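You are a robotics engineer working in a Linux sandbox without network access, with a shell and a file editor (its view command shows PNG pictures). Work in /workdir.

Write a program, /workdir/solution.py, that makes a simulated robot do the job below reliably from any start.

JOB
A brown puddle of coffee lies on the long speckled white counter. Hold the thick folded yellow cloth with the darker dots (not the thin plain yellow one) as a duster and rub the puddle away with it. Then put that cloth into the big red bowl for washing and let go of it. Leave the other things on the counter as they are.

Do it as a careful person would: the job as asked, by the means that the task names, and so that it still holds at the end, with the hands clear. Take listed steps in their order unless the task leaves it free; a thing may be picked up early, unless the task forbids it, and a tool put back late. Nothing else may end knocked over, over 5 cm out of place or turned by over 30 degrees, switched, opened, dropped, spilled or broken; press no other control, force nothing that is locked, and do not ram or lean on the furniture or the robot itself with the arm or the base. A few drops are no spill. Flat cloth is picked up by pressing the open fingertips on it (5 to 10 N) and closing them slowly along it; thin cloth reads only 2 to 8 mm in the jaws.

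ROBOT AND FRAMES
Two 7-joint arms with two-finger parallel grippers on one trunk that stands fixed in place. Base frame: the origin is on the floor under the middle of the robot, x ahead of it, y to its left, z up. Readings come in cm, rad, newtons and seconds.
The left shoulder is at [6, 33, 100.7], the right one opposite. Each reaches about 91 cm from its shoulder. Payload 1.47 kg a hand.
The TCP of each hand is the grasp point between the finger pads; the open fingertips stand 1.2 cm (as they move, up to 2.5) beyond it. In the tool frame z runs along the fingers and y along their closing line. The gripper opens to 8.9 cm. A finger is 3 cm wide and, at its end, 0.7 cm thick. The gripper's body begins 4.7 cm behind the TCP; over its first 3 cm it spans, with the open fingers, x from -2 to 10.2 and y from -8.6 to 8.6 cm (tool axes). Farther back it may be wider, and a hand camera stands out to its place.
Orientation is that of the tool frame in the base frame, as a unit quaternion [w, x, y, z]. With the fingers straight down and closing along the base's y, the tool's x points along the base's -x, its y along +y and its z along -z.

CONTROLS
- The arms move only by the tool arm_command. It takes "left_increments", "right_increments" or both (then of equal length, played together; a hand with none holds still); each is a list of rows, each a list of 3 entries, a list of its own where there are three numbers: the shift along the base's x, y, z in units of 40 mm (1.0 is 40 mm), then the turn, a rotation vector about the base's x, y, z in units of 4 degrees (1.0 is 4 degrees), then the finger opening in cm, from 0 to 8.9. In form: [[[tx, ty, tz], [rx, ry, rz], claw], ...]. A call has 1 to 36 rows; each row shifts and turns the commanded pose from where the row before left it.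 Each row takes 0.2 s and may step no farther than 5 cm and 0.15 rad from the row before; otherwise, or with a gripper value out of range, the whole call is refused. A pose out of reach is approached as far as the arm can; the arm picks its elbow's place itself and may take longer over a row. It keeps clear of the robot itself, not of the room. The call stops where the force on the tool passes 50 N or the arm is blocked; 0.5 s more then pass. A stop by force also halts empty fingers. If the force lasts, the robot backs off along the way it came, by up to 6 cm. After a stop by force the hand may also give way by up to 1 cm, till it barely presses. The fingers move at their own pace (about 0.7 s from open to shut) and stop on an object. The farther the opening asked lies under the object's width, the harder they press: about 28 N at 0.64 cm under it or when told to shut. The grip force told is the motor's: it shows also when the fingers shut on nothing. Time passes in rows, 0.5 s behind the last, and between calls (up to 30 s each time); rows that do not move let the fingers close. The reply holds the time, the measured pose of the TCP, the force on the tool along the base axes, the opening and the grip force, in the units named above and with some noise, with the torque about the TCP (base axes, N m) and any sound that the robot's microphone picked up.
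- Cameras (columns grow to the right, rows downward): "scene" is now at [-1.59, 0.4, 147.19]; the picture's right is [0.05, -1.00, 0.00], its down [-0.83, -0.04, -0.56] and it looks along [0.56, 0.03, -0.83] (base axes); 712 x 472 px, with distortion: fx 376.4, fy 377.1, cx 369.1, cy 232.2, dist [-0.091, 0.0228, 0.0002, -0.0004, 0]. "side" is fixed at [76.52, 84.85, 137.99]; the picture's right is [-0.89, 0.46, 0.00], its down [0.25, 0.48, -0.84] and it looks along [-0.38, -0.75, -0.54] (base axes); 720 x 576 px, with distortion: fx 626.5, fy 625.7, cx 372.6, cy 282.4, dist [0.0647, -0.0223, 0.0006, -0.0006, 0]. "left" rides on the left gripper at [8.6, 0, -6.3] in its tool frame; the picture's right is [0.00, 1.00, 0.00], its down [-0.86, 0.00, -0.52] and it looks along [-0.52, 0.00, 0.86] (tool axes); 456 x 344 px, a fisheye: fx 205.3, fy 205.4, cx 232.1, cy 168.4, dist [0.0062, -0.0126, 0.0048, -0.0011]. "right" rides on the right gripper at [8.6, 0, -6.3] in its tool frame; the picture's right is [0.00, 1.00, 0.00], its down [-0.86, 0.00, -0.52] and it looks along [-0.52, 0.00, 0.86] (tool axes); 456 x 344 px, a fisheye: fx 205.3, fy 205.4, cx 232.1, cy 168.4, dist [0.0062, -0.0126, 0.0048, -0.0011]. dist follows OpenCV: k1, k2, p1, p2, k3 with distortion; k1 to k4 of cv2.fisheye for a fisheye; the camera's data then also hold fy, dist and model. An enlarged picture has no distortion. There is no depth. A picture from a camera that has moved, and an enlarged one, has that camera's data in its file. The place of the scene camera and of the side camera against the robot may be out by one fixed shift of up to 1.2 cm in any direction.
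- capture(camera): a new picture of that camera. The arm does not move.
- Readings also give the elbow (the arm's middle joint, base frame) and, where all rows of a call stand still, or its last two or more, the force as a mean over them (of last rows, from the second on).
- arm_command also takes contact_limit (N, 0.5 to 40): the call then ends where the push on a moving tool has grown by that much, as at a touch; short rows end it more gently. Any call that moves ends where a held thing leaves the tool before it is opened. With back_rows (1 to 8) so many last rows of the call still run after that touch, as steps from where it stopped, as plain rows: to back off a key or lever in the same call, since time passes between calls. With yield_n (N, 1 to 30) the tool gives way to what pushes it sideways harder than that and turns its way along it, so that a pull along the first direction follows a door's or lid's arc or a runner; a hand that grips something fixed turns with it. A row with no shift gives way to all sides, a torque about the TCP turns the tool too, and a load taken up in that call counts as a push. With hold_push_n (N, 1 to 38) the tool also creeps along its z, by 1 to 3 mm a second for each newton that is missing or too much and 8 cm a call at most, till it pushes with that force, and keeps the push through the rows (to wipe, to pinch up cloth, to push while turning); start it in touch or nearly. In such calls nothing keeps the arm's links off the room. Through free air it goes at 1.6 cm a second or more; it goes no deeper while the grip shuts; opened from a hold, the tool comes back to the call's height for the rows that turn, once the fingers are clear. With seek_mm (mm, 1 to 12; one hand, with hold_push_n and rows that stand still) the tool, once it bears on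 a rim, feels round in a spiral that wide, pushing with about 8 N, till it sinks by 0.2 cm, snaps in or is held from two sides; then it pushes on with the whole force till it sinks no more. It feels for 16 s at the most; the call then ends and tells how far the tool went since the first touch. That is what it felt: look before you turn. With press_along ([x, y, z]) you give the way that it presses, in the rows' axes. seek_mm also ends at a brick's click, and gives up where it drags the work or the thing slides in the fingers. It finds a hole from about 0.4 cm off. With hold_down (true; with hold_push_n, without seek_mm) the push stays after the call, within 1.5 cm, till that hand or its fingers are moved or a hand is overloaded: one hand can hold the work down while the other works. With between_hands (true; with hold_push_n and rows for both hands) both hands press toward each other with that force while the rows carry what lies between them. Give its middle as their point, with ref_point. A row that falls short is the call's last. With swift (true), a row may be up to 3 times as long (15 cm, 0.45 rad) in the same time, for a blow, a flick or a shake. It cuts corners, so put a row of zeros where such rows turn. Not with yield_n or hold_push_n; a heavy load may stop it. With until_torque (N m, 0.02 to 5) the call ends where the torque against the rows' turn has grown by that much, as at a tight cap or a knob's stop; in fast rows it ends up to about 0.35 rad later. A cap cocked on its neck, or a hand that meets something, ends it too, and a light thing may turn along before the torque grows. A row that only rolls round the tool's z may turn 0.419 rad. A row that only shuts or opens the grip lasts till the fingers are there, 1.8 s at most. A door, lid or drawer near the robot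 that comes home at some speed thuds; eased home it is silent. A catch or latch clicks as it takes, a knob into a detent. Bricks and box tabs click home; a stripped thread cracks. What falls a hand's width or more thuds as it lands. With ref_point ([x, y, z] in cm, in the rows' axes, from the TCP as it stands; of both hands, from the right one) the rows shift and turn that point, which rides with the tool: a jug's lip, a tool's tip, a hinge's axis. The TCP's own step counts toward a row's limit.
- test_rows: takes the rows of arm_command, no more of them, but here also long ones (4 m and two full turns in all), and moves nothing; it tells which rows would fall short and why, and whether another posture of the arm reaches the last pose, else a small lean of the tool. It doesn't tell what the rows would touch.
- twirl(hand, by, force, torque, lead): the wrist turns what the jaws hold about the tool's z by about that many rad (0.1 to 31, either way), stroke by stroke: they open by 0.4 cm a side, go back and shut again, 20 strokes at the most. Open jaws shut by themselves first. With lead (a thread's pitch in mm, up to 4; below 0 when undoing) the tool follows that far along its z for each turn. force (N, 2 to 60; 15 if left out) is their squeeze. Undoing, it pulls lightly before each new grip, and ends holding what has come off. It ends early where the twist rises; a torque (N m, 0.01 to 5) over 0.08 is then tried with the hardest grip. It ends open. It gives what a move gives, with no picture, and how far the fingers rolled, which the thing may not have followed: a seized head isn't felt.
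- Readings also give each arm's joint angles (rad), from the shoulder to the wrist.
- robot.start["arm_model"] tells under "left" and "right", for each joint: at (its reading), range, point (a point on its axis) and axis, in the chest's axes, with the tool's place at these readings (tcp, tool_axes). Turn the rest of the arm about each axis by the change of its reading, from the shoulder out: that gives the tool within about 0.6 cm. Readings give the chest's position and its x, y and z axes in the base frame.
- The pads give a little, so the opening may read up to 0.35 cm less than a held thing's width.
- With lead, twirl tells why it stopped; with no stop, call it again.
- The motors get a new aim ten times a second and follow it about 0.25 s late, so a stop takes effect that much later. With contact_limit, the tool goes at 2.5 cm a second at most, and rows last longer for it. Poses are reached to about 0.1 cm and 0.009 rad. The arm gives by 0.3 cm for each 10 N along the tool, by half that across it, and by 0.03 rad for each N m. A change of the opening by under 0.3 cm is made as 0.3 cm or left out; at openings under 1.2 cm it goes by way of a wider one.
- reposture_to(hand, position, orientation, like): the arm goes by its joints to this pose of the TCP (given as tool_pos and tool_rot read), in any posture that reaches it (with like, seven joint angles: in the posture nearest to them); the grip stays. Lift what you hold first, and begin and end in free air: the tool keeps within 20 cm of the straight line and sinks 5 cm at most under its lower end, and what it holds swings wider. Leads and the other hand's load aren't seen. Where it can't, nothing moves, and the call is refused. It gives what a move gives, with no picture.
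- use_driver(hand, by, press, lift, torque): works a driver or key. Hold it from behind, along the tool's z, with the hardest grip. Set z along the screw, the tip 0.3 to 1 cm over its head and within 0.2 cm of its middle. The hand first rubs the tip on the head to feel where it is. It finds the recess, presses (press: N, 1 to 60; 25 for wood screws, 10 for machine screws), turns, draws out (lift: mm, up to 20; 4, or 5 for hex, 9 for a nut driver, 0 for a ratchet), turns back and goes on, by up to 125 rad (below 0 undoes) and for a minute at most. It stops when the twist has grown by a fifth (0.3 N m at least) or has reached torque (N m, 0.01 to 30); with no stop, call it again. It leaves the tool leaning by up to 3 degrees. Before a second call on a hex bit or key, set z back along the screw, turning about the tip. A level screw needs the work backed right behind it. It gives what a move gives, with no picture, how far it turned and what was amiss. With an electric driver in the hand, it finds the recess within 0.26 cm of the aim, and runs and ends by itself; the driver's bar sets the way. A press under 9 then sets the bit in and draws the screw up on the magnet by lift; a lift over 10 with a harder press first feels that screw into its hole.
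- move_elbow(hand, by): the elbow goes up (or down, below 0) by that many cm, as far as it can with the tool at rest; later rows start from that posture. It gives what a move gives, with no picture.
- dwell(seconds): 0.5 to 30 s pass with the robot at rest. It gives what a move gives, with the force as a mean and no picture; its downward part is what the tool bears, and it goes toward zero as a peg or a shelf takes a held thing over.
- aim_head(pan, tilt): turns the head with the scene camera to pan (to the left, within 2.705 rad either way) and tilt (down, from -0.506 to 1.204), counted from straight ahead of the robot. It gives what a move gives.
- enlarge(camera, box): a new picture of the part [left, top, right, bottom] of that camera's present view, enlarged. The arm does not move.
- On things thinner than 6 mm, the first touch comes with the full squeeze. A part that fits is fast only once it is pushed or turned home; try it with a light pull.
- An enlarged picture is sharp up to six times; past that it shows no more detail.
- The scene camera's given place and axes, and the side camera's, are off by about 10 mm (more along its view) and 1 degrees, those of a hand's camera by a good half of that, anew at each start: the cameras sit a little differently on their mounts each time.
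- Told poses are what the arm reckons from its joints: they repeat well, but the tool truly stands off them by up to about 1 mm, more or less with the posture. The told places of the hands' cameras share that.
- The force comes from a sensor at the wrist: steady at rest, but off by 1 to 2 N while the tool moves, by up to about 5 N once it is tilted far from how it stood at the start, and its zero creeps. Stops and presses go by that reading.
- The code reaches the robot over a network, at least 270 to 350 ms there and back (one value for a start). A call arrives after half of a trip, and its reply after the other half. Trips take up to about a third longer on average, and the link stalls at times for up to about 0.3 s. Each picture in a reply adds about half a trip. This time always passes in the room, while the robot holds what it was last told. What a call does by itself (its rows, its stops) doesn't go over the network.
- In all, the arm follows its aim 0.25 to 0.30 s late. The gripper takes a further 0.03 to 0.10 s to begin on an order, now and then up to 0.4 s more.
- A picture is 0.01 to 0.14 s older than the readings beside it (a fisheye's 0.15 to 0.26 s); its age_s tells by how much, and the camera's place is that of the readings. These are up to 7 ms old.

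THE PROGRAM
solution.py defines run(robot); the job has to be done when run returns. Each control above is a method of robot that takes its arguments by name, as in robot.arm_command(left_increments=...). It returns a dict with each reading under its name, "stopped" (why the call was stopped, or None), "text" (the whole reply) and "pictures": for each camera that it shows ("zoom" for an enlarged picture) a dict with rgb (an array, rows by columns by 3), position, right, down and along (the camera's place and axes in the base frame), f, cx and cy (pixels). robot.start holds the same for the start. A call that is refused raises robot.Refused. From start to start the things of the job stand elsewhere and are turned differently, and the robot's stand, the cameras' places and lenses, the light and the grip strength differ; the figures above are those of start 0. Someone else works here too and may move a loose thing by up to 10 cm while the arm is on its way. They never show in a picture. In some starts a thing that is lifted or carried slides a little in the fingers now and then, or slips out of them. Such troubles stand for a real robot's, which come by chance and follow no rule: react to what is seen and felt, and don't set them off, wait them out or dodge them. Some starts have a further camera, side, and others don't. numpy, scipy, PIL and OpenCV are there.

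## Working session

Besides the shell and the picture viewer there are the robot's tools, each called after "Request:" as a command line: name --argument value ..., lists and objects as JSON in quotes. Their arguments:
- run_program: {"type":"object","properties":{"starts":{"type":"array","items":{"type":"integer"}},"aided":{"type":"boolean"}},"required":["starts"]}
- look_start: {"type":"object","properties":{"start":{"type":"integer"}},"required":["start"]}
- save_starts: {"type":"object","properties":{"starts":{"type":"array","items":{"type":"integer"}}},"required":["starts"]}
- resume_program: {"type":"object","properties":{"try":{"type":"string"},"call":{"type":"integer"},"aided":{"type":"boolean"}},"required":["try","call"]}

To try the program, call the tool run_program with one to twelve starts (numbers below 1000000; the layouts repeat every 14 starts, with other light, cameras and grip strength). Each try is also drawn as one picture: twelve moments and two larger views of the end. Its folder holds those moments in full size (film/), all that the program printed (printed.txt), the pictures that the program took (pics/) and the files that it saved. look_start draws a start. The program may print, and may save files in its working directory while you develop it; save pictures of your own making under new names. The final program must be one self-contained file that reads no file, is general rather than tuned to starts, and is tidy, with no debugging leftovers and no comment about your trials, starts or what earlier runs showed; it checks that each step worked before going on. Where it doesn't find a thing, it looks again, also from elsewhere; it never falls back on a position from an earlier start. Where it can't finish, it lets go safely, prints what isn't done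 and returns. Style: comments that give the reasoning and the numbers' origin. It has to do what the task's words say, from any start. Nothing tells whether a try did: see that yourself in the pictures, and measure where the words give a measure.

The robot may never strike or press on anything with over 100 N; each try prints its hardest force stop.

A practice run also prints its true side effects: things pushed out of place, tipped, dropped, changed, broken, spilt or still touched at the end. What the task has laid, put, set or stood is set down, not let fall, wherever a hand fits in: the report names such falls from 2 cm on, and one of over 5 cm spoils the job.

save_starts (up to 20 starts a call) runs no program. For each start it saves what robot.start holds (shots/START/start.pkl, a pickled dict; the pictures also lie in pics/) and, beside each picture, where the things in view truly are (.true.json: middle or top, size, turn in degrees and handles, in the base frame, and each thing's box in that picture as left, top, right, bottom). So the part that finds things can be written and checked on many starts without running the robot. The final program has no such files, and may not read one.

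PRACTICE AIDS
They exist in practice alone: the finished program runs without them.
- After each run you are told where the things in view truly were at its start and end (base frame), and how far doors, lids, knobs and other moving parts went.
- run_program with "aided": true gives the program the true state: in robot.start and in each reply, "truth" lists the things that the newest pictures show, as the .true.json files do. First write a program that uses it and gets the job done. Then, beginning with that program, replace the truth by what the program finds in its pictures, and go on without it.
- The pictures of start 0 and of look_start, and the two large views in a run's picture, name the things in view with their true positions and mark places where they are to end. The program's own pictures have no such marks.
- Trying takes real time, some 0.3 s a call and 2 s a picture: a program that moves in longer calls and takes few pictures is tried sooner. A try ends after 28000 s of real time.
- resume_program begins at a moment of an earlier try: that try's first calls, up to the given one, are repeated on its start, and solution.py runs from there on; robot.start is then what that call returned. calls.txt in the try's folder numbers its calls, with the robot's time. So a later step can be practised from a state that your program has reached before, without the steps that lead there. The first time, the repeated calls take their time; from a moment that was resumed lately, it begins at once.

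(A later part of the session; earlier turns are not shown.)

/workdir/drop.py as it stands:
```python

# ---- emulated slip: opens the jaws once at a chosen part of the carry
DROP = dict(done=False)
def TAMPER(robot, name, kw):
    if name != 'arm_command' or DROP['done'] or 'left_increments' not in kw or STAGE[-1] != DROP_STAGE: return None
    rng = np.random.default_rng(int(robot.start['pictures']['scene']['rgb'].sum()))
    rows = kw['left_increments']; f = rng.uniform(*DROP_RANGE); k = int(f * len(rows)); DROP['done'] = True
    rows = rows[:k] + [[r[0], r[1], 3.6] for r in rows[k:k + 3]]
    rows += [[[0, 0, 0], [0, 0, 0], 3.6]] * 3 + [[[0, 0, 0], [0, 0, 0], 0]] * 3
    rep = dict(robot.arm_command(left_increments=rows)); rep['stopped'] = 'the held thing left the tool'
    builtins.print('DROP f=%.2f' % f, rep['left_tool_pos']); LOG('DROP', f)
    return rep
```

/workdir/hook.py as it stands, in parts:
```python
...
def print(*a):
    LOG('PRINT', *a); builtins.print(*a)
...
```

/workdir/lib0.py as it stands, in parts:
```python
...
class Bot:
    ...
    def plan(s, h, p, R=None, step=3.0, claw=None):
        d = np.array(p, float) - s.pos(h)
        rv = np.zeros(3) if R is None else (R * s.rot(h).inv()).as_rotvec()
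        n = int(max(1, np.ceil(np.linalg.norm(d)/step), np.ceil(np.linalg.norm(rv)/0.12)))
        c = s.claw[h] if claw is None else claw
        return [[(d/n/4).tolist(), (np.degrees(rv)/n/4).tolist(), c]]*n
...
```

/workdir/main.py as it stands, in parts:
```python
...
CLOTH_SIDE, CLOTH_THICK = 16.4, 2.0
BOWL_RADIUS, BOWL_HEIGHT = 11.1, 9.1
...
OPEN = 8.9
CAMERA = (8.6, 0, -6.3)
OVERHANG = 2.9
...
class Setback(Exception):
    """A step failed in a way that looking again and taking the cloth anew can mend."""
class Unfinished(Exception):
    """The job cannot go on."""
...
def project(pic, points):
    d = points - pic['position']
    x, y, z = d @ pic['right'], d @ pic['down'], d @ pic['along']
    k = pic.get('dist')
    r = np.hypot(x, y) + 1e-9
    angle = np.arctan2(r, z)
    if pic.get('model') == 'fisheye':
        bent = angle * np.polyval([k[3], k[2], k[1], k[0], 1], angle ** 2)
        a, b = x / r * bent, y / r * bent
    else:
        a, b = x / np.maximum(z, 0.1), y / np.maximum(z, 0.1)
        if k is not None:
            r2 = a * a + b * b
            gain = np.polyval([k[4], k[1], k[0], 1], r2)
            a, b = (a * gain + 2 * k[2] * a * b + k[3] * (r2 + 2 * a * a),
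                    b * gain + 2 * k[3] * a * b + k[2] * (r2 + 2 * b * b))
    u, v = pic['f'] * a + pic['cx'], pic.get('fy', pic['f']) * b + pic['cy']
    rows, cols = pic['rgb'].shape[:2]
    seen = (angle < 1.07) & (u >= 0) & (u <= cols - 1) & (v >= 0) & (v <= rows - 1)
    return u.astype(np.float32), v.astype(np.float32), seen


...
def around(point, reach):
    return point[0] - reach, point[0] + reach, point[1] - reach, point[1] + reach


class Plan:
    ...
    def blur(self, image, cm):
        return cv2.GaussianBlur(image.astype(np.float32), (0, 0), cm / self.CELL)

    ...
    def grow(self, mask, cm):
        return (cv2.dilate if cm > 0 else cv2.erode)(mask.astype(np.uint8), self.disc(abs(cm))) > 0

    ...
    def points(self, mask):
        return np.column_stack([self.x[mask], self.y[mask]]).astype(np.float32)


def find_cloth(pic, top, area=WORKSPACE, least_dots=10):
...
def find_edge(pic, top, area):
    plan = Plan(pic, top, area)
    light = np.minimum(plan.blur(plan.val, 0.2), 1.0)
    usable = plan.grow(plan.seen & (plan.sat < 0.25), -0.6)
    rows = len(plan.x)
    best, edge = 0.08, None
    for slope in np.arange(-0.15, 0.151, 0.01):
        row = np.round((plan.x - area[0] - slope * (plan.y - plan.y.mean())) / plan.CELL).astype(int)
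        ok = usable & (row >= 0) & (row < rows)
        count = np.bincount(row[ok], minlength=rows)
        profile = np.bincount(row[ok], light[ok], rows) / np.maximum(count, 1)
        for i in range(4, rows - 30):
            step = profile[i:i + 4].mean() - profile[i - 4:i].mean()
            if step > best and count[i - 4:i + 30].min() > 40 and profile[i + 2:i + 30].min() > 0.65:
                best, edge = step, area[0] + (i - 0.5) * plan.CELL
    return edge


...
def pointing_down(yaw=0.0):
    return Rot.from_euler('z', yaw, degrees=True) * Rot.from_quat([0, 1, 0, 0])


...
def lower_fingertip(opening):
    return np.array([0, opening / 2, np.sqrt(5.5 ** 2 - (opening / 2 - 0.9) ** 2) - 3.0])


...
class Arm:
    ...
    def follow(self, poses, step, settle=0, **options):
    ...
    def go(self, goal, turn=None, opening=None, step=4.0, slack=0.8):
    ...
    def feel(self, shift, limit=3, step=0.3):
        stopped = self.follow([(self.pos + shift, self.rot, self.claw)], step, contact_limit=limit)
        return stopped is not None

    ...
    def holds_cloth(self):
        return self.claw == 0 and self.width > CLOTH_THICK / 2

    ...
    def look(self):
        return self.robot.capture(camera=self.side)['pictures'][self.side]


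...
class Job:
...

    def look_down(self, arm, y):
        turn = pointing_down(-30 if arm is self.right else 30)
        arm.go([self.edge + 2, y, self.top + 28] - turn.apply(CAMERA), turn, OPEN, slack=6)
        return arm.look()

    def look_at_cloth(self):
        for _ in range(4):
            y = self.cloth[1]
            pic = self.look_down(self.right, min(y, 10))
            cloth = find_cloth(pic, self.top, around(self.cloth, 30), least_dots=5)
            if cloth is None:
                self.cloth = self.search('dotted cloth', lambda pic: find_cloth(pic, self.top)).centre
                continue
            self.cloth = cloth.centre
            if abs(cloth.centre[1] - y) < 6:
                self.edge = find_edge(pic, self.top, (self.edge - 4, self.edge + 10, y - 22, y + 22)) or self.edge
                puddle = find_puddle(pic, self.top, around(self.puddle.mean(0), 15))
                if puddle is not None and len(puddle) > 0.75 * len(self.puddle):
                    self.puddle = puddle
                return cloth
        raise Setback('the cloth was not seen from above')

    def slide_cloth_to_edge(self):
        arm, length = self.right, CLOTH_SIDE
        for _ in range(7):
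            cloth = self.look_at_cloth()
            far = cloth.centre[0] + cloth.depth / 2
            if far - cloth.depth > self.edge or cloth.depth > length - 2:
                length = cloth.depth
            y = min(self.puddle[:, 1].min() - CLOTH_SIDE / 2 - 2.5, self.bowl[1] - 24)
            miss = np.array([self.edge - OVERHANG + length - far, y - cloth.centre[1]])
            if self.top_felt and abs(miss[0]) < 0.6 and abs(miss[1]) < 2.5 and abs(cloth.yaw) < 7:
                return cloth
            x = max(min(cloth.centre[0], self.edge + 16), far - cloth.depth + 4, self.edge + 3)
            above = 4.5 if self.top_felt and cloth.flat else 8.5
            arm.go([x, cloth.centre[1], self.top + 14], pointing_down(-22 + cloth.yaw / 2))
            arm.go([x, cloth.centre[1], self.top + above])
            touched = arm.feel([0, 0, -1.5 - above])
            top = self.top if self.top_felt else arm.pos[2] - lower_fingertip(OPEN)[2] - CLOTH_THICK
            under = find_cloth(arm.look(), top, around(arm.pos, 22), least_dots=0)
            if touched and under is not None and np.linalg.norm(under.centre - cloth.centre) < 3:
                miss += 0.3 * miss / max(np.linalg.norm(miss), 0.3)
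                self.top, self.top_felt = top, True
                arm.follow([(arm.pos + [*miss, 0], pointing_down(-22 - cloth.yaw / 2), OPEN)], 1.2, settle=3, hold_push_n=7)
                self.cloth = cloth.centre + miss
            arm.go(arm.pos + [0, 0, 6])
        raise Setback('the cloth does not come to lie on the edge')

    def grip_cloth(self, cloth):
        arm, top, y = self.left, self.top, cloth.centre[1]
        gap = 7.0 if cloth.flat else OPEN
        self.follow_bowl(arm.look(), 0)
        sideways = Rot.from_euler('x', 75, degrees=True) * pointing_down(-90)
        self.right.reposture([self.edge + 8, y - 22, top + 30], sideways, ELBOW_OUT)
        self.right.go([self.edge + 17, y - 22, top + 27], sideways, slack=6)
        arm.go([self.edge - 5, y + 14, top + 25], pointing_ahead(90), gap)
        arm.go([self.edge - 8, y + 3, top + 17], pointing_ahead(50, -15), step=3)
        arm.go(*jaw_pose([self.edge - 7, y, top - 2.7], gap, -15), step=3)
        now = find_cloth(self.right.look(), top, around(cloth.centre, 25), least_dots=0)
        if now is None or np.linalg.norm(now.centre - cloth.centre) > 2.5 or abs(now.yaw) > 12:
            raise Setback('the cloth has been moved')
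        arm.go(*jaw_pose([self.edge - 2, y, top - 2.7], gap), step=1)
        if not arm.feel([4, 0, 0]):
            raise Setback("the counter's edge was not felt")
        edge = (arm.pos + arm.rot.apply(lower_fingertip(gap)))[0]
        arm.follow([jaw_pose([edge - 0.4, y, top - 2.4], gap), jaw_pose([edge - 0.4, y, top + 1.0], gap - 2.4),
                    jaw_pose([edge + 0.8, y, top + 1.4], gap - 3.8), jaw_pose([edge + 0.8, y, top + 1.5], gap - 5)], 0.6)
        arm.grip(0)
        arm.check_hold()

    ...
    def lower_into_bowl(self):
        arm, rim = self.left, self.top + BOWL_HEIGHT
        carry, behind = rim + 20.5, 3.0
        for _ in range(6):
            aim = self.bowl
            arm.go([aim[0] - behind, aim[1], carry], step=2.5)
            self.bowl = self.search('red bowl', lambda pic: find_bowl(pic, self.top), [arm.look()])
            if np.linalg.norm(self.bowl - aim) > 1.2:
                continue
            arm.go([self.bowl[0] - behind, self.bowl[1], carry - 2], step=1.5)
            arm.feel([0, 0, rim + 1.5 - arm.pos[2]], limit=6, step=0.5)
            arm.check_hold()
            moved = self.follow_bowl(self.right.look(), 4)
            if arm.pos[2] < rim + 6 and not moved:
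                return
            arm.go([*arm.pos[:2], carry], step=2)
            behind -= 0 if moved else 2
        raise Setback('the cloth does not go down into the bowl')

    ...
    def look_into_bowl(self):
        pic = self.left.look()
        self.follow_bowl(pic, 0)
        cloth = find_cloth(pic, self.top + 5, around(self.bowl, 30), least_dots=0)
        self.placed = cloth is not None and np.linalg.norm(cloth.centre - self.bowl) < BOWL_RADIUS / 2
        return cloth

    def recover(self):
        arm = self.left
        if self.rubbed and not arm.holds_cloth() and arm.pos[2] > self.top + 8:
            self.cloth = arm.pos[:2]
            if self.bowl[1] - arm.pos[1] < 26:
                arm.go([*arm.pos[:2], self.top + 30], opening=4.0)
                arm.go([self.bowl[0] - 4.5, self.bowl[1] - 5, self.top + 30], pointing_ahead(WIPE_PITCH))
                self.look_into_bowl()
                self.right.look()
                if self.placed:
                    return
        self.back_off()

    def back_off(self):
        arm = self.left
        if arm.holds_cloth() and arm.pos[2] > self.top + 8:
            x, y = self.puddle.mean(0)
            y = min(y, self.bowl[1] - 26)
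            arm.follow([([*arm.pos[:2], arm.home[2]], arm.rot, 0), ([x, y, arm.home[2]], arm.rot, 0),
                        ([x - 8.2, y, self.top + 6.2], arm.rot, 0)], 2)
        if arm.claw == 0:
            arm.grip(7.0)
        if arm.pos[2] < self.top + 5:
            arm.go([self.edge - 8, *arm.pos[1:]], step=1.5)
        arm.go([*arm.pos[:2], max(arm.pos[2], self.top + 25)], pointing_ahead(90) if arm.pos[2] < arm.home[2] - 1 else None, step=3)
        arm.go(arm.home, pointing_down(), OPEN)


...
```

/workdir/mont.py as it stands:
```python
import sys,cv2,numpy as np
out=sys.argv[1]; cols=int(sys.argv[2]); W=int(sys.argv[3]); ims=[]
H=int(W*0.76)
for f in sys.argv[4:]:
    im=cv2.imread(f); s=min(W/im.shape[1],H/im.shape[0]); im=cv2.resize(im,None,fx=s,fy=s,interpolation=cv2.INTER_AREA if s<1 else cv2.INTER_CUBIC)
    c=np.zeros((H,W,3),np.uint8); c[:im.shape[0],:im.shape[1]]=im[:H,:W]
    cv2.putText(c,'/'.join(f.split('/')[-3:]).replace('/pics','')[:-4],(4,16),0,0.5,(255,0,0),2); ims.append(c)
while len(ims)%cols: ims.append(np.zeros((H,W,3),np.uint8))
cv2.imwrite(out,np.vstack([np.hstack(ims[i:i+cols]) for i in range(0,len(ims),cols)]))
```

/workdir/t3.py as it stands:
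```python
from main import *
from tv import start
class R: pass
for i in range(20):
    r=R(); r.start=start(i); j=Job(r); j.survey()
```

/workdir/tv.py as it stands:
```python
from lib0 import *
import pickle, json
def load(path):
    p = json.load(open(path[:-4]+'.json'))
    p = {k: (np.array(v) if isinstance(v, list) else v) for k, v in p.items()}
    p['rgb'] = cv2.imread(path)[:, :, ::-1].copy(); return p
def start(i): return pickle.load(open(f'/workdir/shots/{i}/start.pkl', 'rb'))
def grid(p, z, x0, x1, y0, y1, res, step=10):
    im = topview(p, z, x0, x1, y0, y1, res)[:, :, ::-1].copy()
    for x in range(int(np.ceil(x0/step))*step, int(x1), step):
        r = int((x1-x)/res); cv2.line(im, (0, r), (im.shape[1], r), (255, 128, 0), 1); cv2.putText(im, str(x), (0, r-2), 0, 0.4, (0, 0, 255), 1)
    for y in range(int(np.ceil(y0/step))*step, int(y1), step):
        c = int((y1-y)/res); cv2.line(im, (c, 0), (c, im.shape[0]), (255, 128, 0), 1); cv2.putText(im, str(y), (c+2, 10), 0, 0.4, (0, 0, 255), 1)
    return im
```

```bash
cd /workdir && for s in 1006 1007; do echo == $s; sed -n '/^DROP/,$p' runs/018_start$s/log.txt | grep -v "find_edge\|find_puddle\|^look_at\|-> look" | sed 's/elb.*\]//; s/stopped in row.*/STOP/' | cut -c1-150 | head -48; done
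python3 - <<'EOF'
import glob, subprocess
fs = []
for s in (1003, 1005, 1006, 1007, 1008, 1009):
    d = f'runs/018_start{s}'
    log = open(d + '/log.txt').read()
    n = len(log[:log.index('DROP')].split('find_')) 
    pics = sorted(glob.glob(d + '/pics/*_left.png'))
    print(s, [p[-12:] for p in sorted(glob.glob(d + '/pics/*.png'))][4:24])
EOF
```

```text
== 1006
DROP 0.5911289052176164
      arm l t=98 [ 46.7   17.13 109.48] w 0.0 F [-0.1  0.  -0.2]  the held thing left the tool
      T {'fold': ([44.3, 7.2, 85.5], 110.0, 16)}
PRINT Setback: the cloth is not in the fingers
recover top 80.04910723774101
      arm l t=100 [ 46.65  17.16 110.09] w 4.0 F [-0.1  0.1 -0.4]  
      arm l t=101 [ 44.89  17.22 109.98] w 4.0 F [ 0.   0.1 -0.2]  
look_into_bowl top 80.04910723774101
    find_bowl [49.4 23.6]
    find_cloth c [44.21  7.45] yaw 12 d 15.3 w 11.0 n 9
back_off top 80.04910723774101
      arm l t=104 [ 44.96  17.12 109.99] w 4.0 F [ 0.1  0.1 -0.4]  
      arm l t=108 [ 37.67  10.62 116.59] w 8.88 F [ 0.7  0.2 -0.4]  
slide_cloth_to_edge top 80.04910723774101
      arm r t=114 [ 45.46   5.63 101.72] w 8.88 F [-0.2 -0.1 -0.7]  
    find_cloth c [46.17  7.46] yaw 11 d 20.6 w 13.3 n 10
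      arm r t=115 [ 45.22   3.25 101.77] w 8.88 F [-0.3  0.2 -0.3]  
    find_cloth c [46.36  8.29] yaw 13 d 20.6 w 13.8 n 10
      arm r t=118 [46.35  8.26 94.09] w 8.88 F [-0.4 -0.1 -0.5]  
      arm r t=119 [46.41  8.33 88.58] w 8.96 F [-0.3  0.4  0.9]  
      T {'fold': ([44.7, 6.3, 82.7], 90.0, 32), 'drip': ([48.9, 22.1, 85.6], 180.0, 9)}
      arm r t=121 [46.44  8.31 87.27] w 8.88 F [-0.2  0.4 -0.1]  STOP
      T {'fold': ([44.4, 5.5, 81.0], 90.0, 0), 'drip': ([48.9, 21.3, 84.5], -180.0, 0)}
    find_cloth c [44.04  6.01] yaw 0 d 16.0 w 15.8 n 23
      arm r t=123 [46.43  8.29 93.29] w 8.88 F [-0.3 -0.6 -0.2]  
      arm r t=124 [ 45.37   4.03 101.73] w 8.88 F [-0.2 -0.1 -0.3]  
    find_cloth c [44.26  6.09] yaw 0 d 16.6 w 16.0 n 24
      arm r t=126 [44.28  6.13 94.08] w 8.88 F [-0.1  0.1 -0.6]  
      arm r t=128 [44.22  6.08 84.51] w 8.93 F [-0.7 -0.7  0.3]  
      T {'drip': ([50.0, 20.7, 88.4], 169.0, 45)}
      arm r t=130 [44.27  6.06 83.26] w 8.88 F [-0.3 -0.4  0. ]  STOP
    find_cloth c [43.97  5.96] yaw 0 d 15.8 w 15.8 n 15
      arm r t=136 [ 41.34 -16.31  83.17] w 8.96 F [0.1 2.  6.7]  
      T {'fold': ([42.0, -15.0, 81.0], 93.0, 0), 'drip': ([52.3, 26.3, 84.5], 172.0, 0)}
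      arm r t=137 [ 41.22 -16.52  88.82] w 8.88 F [-0.2  0.  -0.2]  
      arm r t=139 [ 45.31 -20.8  101.67] w 8.88 F [-0.5 -0.1 -0.2]  
    find_cloth c [ 41.78 -14.52] yaw 3 d 16.5 w 15.9 n 26
  -> slide_cloth_to_edge c [ 41.78 -14.52] yaw 3 d 16.5 w 15.9 n 26
grip_cloth top 80.04910723774101
    find_bowl [52.8 25.6]
      rep r t=143 [ 43.96 -36.54 110.05] w 8.88 F [ 2.2 -0.1  0.2]  
      arm r t=145 [ 52.93 -36.49 107.11] w 8.88 F [ 2.  -0.3  0.5]  
      arm l t=149 [ 30.86  -0.61 105.11] w 6.97 F [ 0.   0.2 -0.4]  
      arm l t=151 [ 28.07 -11.52  97.05] w 6.97 F [-0.5  0.2 -0.4]  
      arm l t=153 [ 29.01 -14.58  81.35] w 6.97 F [ 0.2  0.3 -0.3]  
    find_cloth c [ 42.44 -16.17] yaw 3 d 16.6 w 16.5 n 25
      arm l t=156 [ 34.23 -14.52  81.29] w 6.97 F [-0.1  0.3 -0.6]  
      arm l t=158 [ 36.16 -14.53  81.3 ] w 6.97 F [-0.6  0.6 -0.2]  STOP
== 1007
DROP 0.40694543516014003
      arm l t=104 [ 51.61   5.78 109.45] w 0.0 F [-0.2 -0.8  0. ]  the held thing left the tool
      T {'fold': ([46.3, -1.1, 81.0], -2.0, 0)}
PRINT Setback: the cloth is not in the fingers
recover top 80.05910723774102
      arm l t=106 [ 51.62   5.76 110.06] w 3.96 F [ 0.1 -0.8 -0.7]  
      arm l t=107 [ 48.84  12.62 110.02] w 3.96 F [-0.4 -0.8 -0.5]  
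look_into_bowl top 80.05910723774102
    find_bowl [53.8 17.2]
    find_cloth c [45.98  0.  ] yaw -2 d 13.4 w 12.2 n 19
back_off top 80.05910723774102
      arm l t=110 [ 48.91  12.58 110.13] w 3.96 F [0.5 0.5 0. ]  
      arm l t=114 [ 37.13  12.14 112.12] w 8.85 F [0.2 0.8 0.2]  
slide_cloth_to_edge top 80.05910723774102
      arm r t=118 [ 50.73   1.49 101.68] w 8.88 F [ 0.2  0.2 -0.1]  
    find_cloth c [46.39 -0.14] yaw -2 d 15.1 w 15.8 n 24
      arm r t=121 [46.41 -0.14 94.05] w 8.88 F [ 0.3  0.2 -0.2]  
      arm r t=122 [46.34 -0.1  84.56] w 8.88 F [0.4 0.3 0.1]  
      arm r t=124 [46.39 -0.09 83.26] w 8.88 F [-0.1  0.5  0.9]  STOP
    find_cloth c [45.65  0.12] yaw -3 d 14.1 w 13.8 n 13
      arm r t=130 [ 43.17 -21.89  83.21] w 8.97 F [0.8 1.8 6.3]  
      T {'fold': ([43.8, -20.5, 79.1], 4.0, 0)}
      arm r t=132 [ 42.97 -21.89  88.88] w 8.88 F [ 0.3  0.  -0.1]  
      arm r t=134 [ 47.95 -26.37 101.73] w 8.88 F [0.4 0.2 0. ]  
    find_cloth c [ 43.79 -20.03] yaw 6 d 15.2 w 15.4 n 22
      arm r t=136 [ 44.08 -20.09  93.97] w 8.88 F [ 0.2 -0.2 -0.4]  
      arm r t=138 [ 44.08 -20.05  84.68] w 8.88 F [0.3 0.  0. ]  
      arm r t=140 [ 44.16 -20.04  83.26] w 8.88 F [ 0.4 -0.5  0.9]  STOP
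    find_cloth c [ 43.08 -19.72] yaw 4 d 14.0 w 14.2 n 10
      arm r t=143 [ 46.49 -21.8   83.22] w 8.91 F [-1.7  1.3  7.6]  
      T {'fold': ([45.9, -22.0, 82.5], -2.0, 0)}
      arm r t=144 [ 46.33 -22.04  88.96] w 8.88 F [0.3 0.  0.1]  
      T {'fold': ([43.4, -21.9, 79.4], 0.0, 0)}
      arm r t=146 [ 50.56 -26.19 101.81] w 8.88 F [ 0.1  0.2 -0.1]  
    find_cloth c [ 43.65 -21.17] yaw 0 d 14.8 w 15.2 n 21
      arm r t=148 [ 44.43 -21.18  94.06] w 8.88 F [ 0.4 -0.1  0.1]  
      arm r t=150 [ 44.4  -21.2   84.44] w 8.88 F [ 0.2  0.1 -0.2]  
      arm r t=152 [ 44.53 -21.13  83.25] w 8.88 F [ 0.2 -0.1  0.8]  STOP
    find_cloth c [ 42.93 -21.33] yaw 0 d 13.6 w 14.8 n 11
      arm r t=154 [ 47.1  -21.83  83.24] w 8.91 F [-1.4 -0.8  7.6]  
      T {'fold': ([45.4, -22.4, 82.3], 0.0, 0)}
      arm r t=156 [ 46.98 -21.9   88.96] w 8.88 F [-0.1 -0.2  0. ]  
      T {'fold': ([43.5, -22.4, 79.2], 0.0, 0)}
      arm r t=158 [ 50.82 -26.11 101.77] w 8.88 F [ 0.5 -0.1 -0.3]  
    find_cloth c [ 43.81 -21.65] yaw 0 d 14.8 w 15.2 n 21
      arm r t=160 [ 44.33 -21.6   94.04] w 8.88 F [ 0.4  0.1 -0.2]  
      arm r t=161 [ 44.39 -21.7   84.63] w 8.88 F [0.4 0.1 0.4]  
      arm r t=163 [ 44.38 -21.66  83.26] w 8.88 F [0.2 0.1 1. ]  STOP
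1003 ['02_right.png', '08_right.png', '13_right.png', '18_right.png', '23_right.png', '024_left.png', '32_right.png', '42_right.png', '53_right.png', '62_right.png', '70_right.png', '79_right.png', '87_right.png', '95_right.png']
1005 ['02_right.png', '08_right.png', '13_right.png', '18_right.png', '23_right.png', '024_left.png', '32_right.png', '42_right.png', '53_right.png', '059_left.png', '60_right.png', '66_right.png', '68_right.png', '075_left.png', '76_right.png', '81_right.png', '088_left.png', '90_right.png', '94_right.png', '102_left.png']
1006 ['02_right.png', '08_right.png', '13_right.png', '18_right.png', '23_right.png', '024_left.png', '31_right.png', '41_right.png', '52_right.png', '058_left.png', '59_right.png', '65_right.png', '67_right.png', '72_right.png', '75_right.png', '80_right.png', '85_right.png', '086_left.png', '94_right.png', '103_left.png']
1007 ['02_right.png', '08_right.png', '13_right.png', '18_right.png', '23_right.png', '024_left.png', '32_right.png', '42_right.png', '53_right.png', '059_left.png', '60_right.png', '66_right.png', '70_right.png', '76_right.png', '81_right.png', '85_right.png', '90_right.png', '95_right.png', '99_right.png', '04_right.png']
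1008 ['02_right.png', '08_right.png', '13_right.png', '18_right.png', '23_right.png', '024_left.png', '32_right.png', '42_right.png', '53_right.png', '059_left.png', '60_right.png', '66_right.png', '073_left.png', '74_right.png', '79_right.png', '087_left.png', '88_right.png', '93_right.png', '100_left.png', '01_right.png']
1009 ['02_right.png', '08_right.png', '13_right.png', '014_left.png', '22_right.png', '32_right.png', '43_right.png', '049_left.png', '50_right.png', '56_right.png', '58_right.png', '065_left.png', '66_right.png', '71_right.png', '079_left.png', '80_right.png', '85_right.png', '092_left.png', '93_right.png', '97_right.png']
```

```bash
cd /workdir && grep "find_edge" runs/018_start1007/log.txt | head -8; grep -h "find_edge" runs/018_start100[35689]/log.txt | tr '\n' ' ' | sed 's/ *find_edge//g' | cut -c1-900; echo; p=runs/018_start; python3 mont.py v/a.png 4 400 ${p}1007/pics/066_right.png ${p}1007/pics/076_right.png ${p}1006/pics/058_left.png ${p}1006/pics/059_right.png ${p}1005/pics/059_left.png ${p}1005/pics/060_right.png ${p}1009/pics/049_left.png ${p}1009/pics/050_right.png ${p}1008/pics/059_left.png ${p}1008/pics/060_right.png ${p}1008/pics/066_right.png ${p}1006/pics/067_right.png
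```

```text
    find_edge 40.023865
    find_edge 41.323864
    find_edge 41.223866
    find_edge 41.323864
    find_edge 38.423862
    find_edge 41.123863
    find_edge 41.423862
    find_edge 41.323864
 40.839226 41.539227 41.639225 41.539227 41.639225 38.539227 41.039227 37.939228 40.63923 39.93519 40.63519 40.53519 40.63519 40.53519 40.435192 40.53519 40.435192 40.53519 33.975246 36.075245 35.975246 35.875248 35.975246 35.875248 35.975246 40.963203 41.663204 41.763203 41.663204 39.563206 41.663204 38.963203 41.663204 38.963203 40.463173 41.763172 41.663174 42.363174 39.863174 41.763176 39.463177 41.563175 
```

View /workdir/v/a.png

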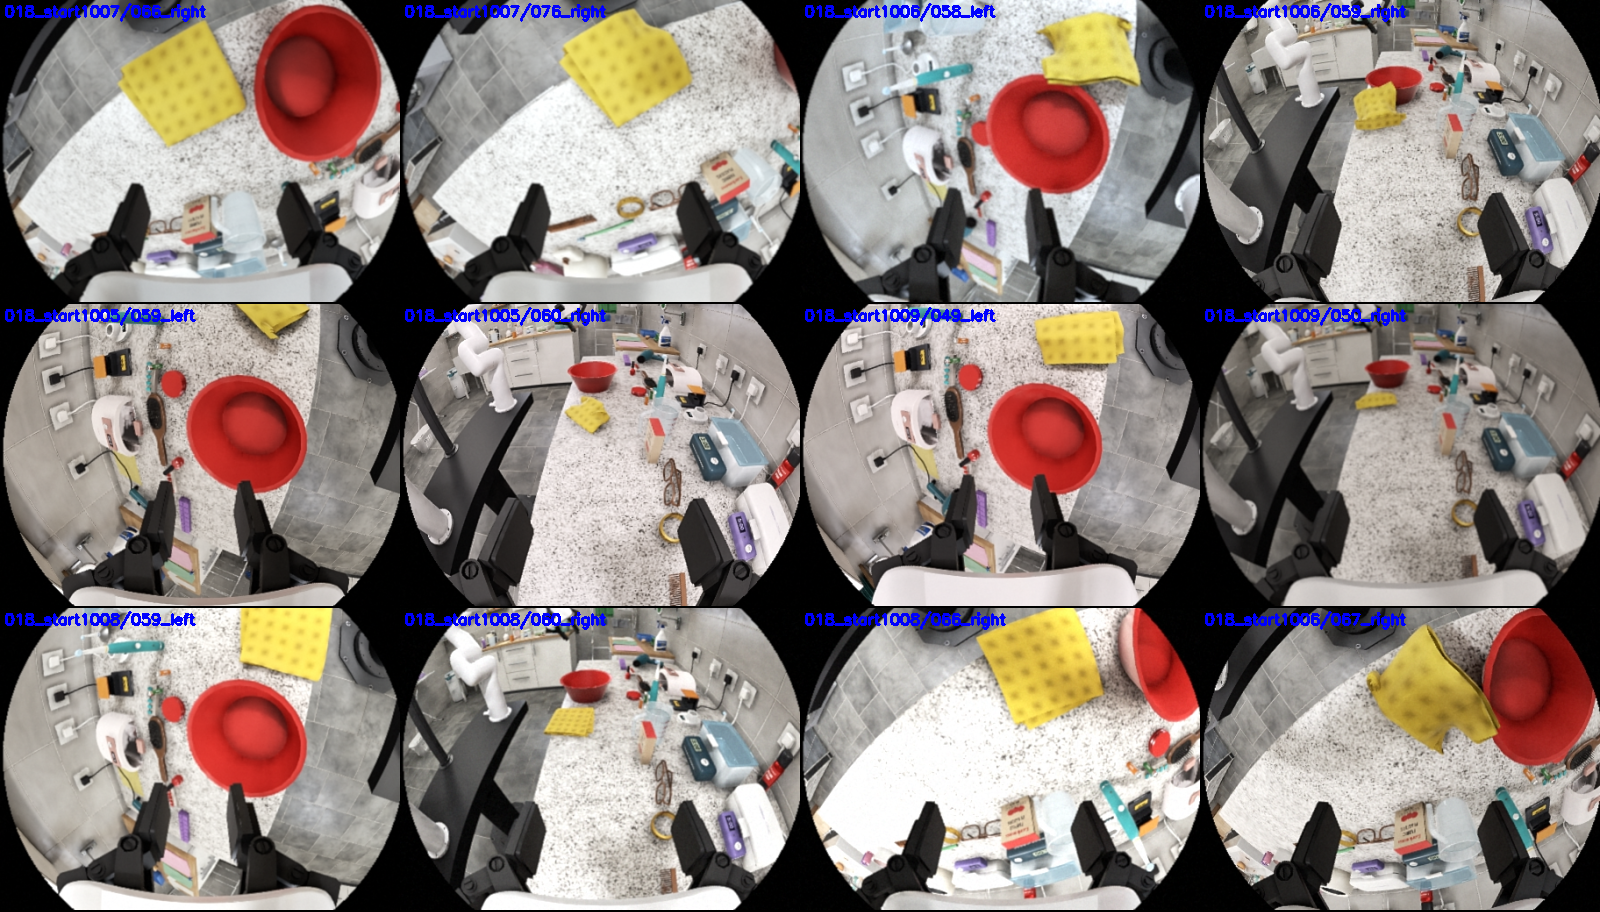

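```bash
cd /workdir && cat > t5.py <<'EOF'
from tv import *
import main, cv2
ims = []
for f, y, e in (('runs/018_start1007/pics/066_right.png', 5.8, 41.3), ('runs/018_start1008/pics/066_right.png', 20, 41.6)):
    pic = load(f)
    area = (e - 4, e + 10, y - 22, y + 22)
    print(main.find_edge(pic, 80, area))
    p = main.Plan(pic, 80, (e - 8, e + 14, y - 22, y + 22))
    im = np.clip(p.rgb * 220, 0, 255).astype(np.uint8)
    us = p.grow(p.seen & (p.sat < 0.25), -0.6)
    im[~us] //= 3
    im[40, ::4] = (255, 0, 0)
    ims.append(cv2.resize(im, None, fx=3, fy=3)[::-1, ::-1, ::-1])
cv2.imwrite('v/a.png', np.hstack(ims))
EOF
python3 t5.py
```

```text
38.4
39.5
```

View /workdir/v/a.png

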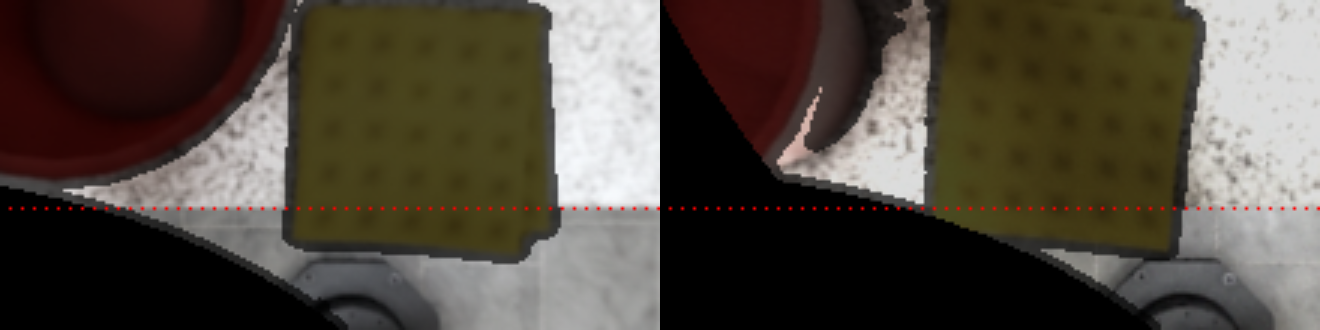

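```bash
cd /workdir && cat > t6.py <<'EOF'
from tv import *
import main, glob, json, re, sys, inspect
src = inspect.getsource(main.find_edge)
vs = {}
for name, lo, sl in (('old', 0, 0.15), ('c60', 0.6, 0.15), ('c70', 0.7, 0.15), ('c70s', 0.7, 0.06)):
    s = src.replace('np.minimum(plan.blur(plan.val, 0.2), 1.0)', f'plan.blur(plan.val, 0.2).clip({lo}, 1.0)').replace('-0.15, 0.151', f'-{sl}, {sl}+.001')
    g = dict(vars(main)); exec(s, g); vs[name] = g['find_edge']
E = [41, 41, 41, 36, 46, 36, 41, 41, 36, 41, 41, 41, 36, 41]
for d in sorted(glob.glob('runs/01[238]_start*')):
    e = E[int(d.split('start')[1]) % 14]; out = {k: [] for k in vs}
    for f in sorted(glob.glob(d + '/pics/*_right.png'))[1:16]:
        pic = load(f)
        if abs(pic['position'][2] - 108) > 2.6 or abs(pic['position'][0] - e - 2) > 3.5: continue
        y = pic['position'][1]
        for k, fn in vs.items():
            r = fn(pic, 80, (e - 4.1, e + 10, y - 22, y + 22)); out[k].append('%.1f' % (r - e) if r else '-')
    print(d[5:], ' | '.join(' '.join(v[:7]) for v in out.values()))
EOF
python3 t6.py
```

```text
012_start1001 0.2 0.0 0.2 -3.2 0.2 0.2 0.2 | 0.2 0.2 0.2 0.2 0.2 0.2 0.2 | 0.2 0.2 0.2 0.2 0.2 0.2 0.2 | 0.2 0.2 0.2 0.2 0.2 0.2 0.2
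012_start1002 0.2 0.2 0.2 | 0.2 0.2 0.2 | 0.4 0.4 0.2 | 0.4 0.4 0.2
012_start1003 0.6 0.6 0.6 0.6 0.6 | 0.6 0.6 0.6 0.6 0.6 | 0.6 0.6 0.6 0.6 0.6 | 0.6 0.6 0.6 0.6 0.6
012_start1004 0.0 0.0 0.0 0.0 | 0.2 0.2 0.0 0.0 | 0.2 0.2 0.0 0.2 | 0.2 0.2 0.0 0.2
012_start1005 -0.4 -0.4 | -0.4 -0.4 | -0.4 -0.4 | -0.4 -0.4
012_start1006 -0.2 0.0 0.0 0.0 | -0.2 0.0 0.0 0.0 | 0.0 0.0 0.0 0.0 | 0.0 0.0 0.0 0.0
012_start1007 0.4 0.4 0.4 0.4 0.4 | 0.4 0.4 0.4 0.4 0.4 | 0.4 0.4 0.4 0.4 0.4 | 0.4 0.4 0.4 0.4 0.4
012_start1008 0.6 0.6 0.6 0.8 0.8 | 0.6 0.6 0.6 0.8 0.8 | 0.6 0.6 0.6 0.8 0.8 | 0.6 0.6 0.6 0.8 0.8
012_start1009 0.6 0.8 | 0.6 0.8 | 0.8 0.8 | 0.8 0.8
012_start1010 -1.0 -1.0 | -1.0 -1.0 | -0.8 -1.0 | -0.8 -1.0
013_start1001 0.0 0.0 0.2 0.2 0.2 -3.2 0.2 | 0.2 0.2 0.2 0.2 0.2 0.0 0.2 | 0.2 0.2 0.2 0.2 0.2 0.2 0.2 | 0.2 0.2 0.2 0.2 0.2 0.2 0.2
013_start1002 0.2 0.2 0.2 | 0.4 0.2 0.2 | 0.4 0.4 0.2 | 0.4 0.4 0.2
013_start1003 0.6 0.6 0.6 0.6 0.6 0.6 | 0.6 0.6 0.6 0.6 0.6 0.6 | 0.6 0.6 0.6 0.6 0.6 0.6 | 0.6 0.6 0.6 0.6 0.6 0.6
013_start1004 0.0 0.0 0.0 0.0 0.0 0.0 | 0.2 0.2 0.0 0.0 0.0 0.0 | 0.2 0.2 0.2 0.2 0.2 0.2 | 0.2 0.2 0.2 0.2 0.2 0.2
013_start1012 -0.8 -0.8 | -0.8 -0.8 | -0.8 -0.8 | -0.8 -0.8
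018_start1003 0.6 0.6 0.6 0.8 -1.4 0.0 -3.2 | 0.6 0.6 0.6 0.8 0.8 0.0 0.6 | 0.6 0.6 0.6 0.8 0.8 0.0 0.6 | 0.6 0.6 0.6 0.8 0.8 0.0 0.6
018_start1005 -0.4 -0.4 -0.4 -0.6 -0.4 -0.6 -0.6 | -0.4 -0.4 -0.4 -0.4 -0.4 -0.6 -0.4 | -0.4 -0.4 -0.4 -0.4 -0.4 -0.6 -0.4 | -0.4 -0.4 -0.4 -0.4 -0.4 -0.6 -0.4
018_start1006 0.0 0.0 -0.2 -0.2 0.0 -0.2 0.0 | 0.0 0.0 -0.2 -0.2 0.0 -0.2 0.0 | 0.0 0.0 0.0 0.0 0.0 0.0 0.0 | 0.0 0.0 0.0 0.0 0.0 0.0 0.0
018_start1007 0.4 0.4 0.4 -2.6 0.0 0.4 | 0.4 0.4 0.4 0.4 0.0 0.4 | 0.4 0.4 0.4 0.4 0.2 0.4 | 0.4 0.4 0.4 0.4 0.2 0.4
018_start1008 0.6 0.6 0.6 1.0 -2.2 -2.8 -2.4 | 0.6 0.6 0.6 0.8 -2.6 0.6 0.4 | 0.6 0.6 0.6 0.8 0.8 0.6 0.4 | 0.6 0.6 0.6 0.8 0.8 0.6 0.4
018_start1009 0.6 0.6 0.8 0.6 -1.8 0.8 0.8 | 0.6 0.8 0.8 0.6 0.8 0.8 0.8 | 0.8 0.8 1.0 0.8 0.8 0.8 0.8 | 0.8 0.8 1.0 0.8 0.8 0.8 0.8
```

```bash
cd /workdir && python3 - <<'EOF'
s = open('main.py').read()
def rep(a, b):
    global s
    assert s.count(a) == 1, a
    s = s.replace(a, b)
rep('np.minimum(plan.blur(plan.val, 0.2), 1.0)', 'plan.blur(plan.val, 0.2).clip(0.7, 1.0)')
rep('np.arange(-0.15, 0.151, 0.01)', 'np.arange(-0.1, 0.101, 0.01)')
rep('profile[i + 2:i + 30].min() > 0.65', 'profile[i + 2:i + 30].min() > 0.75')
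rep('self.look_down(self.right, min(y, 10))', 'self.look_down(y)')
rep('''    def look_down(self, arm, y):
        turn = pointing_down(-30 if arm is self.right else 30)
        arm.go([self.edge + 2, y, self.top + 28] - turn.apply(CAMERA), turn, OPEN, slack=6)
        return arm.look()
''', '''    def look_down(self, y):
        turn = pointing_down(-30)
        self.right.go([self.edge + 2, y, self.top + 28] - turn.apply(CAMERA), turn, OPEN, slack=6)
        return self.right.look()
''')
a = s.index("    def slide_cloth_to_edge(self):"); b = s.index("    def grip_cloth(self")
s = s[:a] + '''    def touch_down(self, arm, spot, yaw, above):
        arm.go([*spot, self.top + 14], pointing_down(yaw))
        arm.go([*spot, self.top + above])
        return arm.feel([0, 0, -1.5 - above])

    def drag(self, arm, shift, yaw):
        arm.follow([(arm.pos + [*shift, 0], pointing_down(yaw), arm.claw)], 1.2, settle=3, hold_push_n=7)

    def slide_cloth_to_edge(self):
        arm, length = self.right, CLOTH_SIDE
        for _ in range(7):
            cloth = self.look_at_cloth()
            near, far = cloth.centre[0] - cloth.depth / 2, cloth.centre[0] + cloth.depth / 2
            y = min(self.puddle[:, 1].min() - CLOTH_SIDE / 2 - 2.5, self.bowl[1] - 24)
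            miss = np.array([self.edge - OVERHANG - near, y - cloth.centre[1]])
            if near > self.edge:
                length = cloth.depth
            elif near < self.edge - 4.4 or cloth.depth < length - 2.5:
                miss[0] = self.edge + CLOTH_SIDE + 3 - far
            if self.top_felt and abs(miss[0]) < 0.6 and abs(miss[1]) < 2.5 and abs(cloth.yaw) < 7:
                return cloth
            x = max(min(cloth.centre[0], self.edge + 16), near + 4, self.edge + 3)
            touched = self.touch_down(arm, [x, cloth.centre[1]], -22 + cloth.yaw / 2,
                                      4.5 if self.top_felt and cloth.flat else 8.5)
            top = self.top if self.top_felt else arm.pos[2] - lower_fingertip(OPEN)[2] - CLOTH_THICK
            under = find_cloth(arm.look(), top, around(arm.pos, 22), least_dots=0)
            if touched and under is not None and np.linalg.norm(under.centre - cloth.centre) < 3:
                self.top, self.top_felt = top, True
                self.drag(arm, miss + 0.3 * miss / max(np.linalg.norm(miss), 0.3), -22 - cloth.yaw / 2)
                self.cloth = cloth.centre + miss
            arm.go(arm.pos + [0, 0, 6])
        raise Setback('the cloth does not come to lie on the edge')

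''' + s[b:]
rep('''            aim = self.bowl
            arm.go([aim[0] - behind, aim[1], carry], step=2.5)
''', '''            aim = self.bowl
            if aim[1] - arm.pos[1] > 8:
                arm.go([self.edge + 12, aim[1] - 4, carry], step=2.5)
            arm.go([aim[0] - behind, aim[1], carry], step=2.5)
''')
a = s.index("    def recover(self):"); b = s.index("    def back_off(self")
s = s[:a] + '''    def fetch_back(self):
        arm = self.left
        arm.go([*arm.pos[:2], self.top + 30], opening=4.0, slack=6)
        y = arm.pos[1]
        for _ in range(4):
            arm.go([self.edge + 12, max(y - 6, -5), self.top + 30], pointing_down(90))
            cloth = self.look_into_bowl()
            self.right.look()
            if self.placed or cloth is None:
                return
            self.cloth = cloth.centre
            if cloth.centre[1] < min(0, self.bowl[1] - 24):
                return
            if abs(cloth.centre[1] - y) < 10:
                distance = np.linalg.norm(cloth.points - self.bowl, axis=1)
                spot = cloth.points[distance > np.median(distance)].mean(0)
                spot[0] = np.clip(spot[0], self.edge + 3, self.edge + 20)
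                if distance.mean() < BOWL_RADIUS + 2:
                    raise Unfinished('the cloth lies on the rim')
                if self.touch_down(arm, spot, 90, 12):
                    self.drag(arm, [self.edge + 11 - cloth.centre[0], min(-5, self.bowl[1] - 30) - cloth.centre[1]], 90)
                arm.go([*arm.pos[:2], self.top + 14])
                y = arm.pos[1]
            else:
                y = cloth.centre[1]

    def recover(self):
        arm = self.left
        if arm.pos[0] > self.edge + 2 and not arm.holds_cloth():
            self.fetch_back()
        self.back_off()

''' + s[b:]
rep('''        cloth = find_cloth(pic, self.top + 5, around(self.bowl, 30), least_dots=0)
''', '''        y = self.left.pos[1]
        cloth = find_cloth(pic, self.top + 2, (self.edge - 10, self.edge + 32, y - 30, y + 30), least_dots=0)
''')
open('main.py', 'w').write(s)
EOF
python3 t3.py 2>&1 | tail -22
(cat main.py hook.py drop.py; echo "DROP_STAGE, DROP_RANGE = 'lower_into_bowl', (0.3, 1.0)") > solution.py; python3 -c "import solution"
```

```text
(no output)
```

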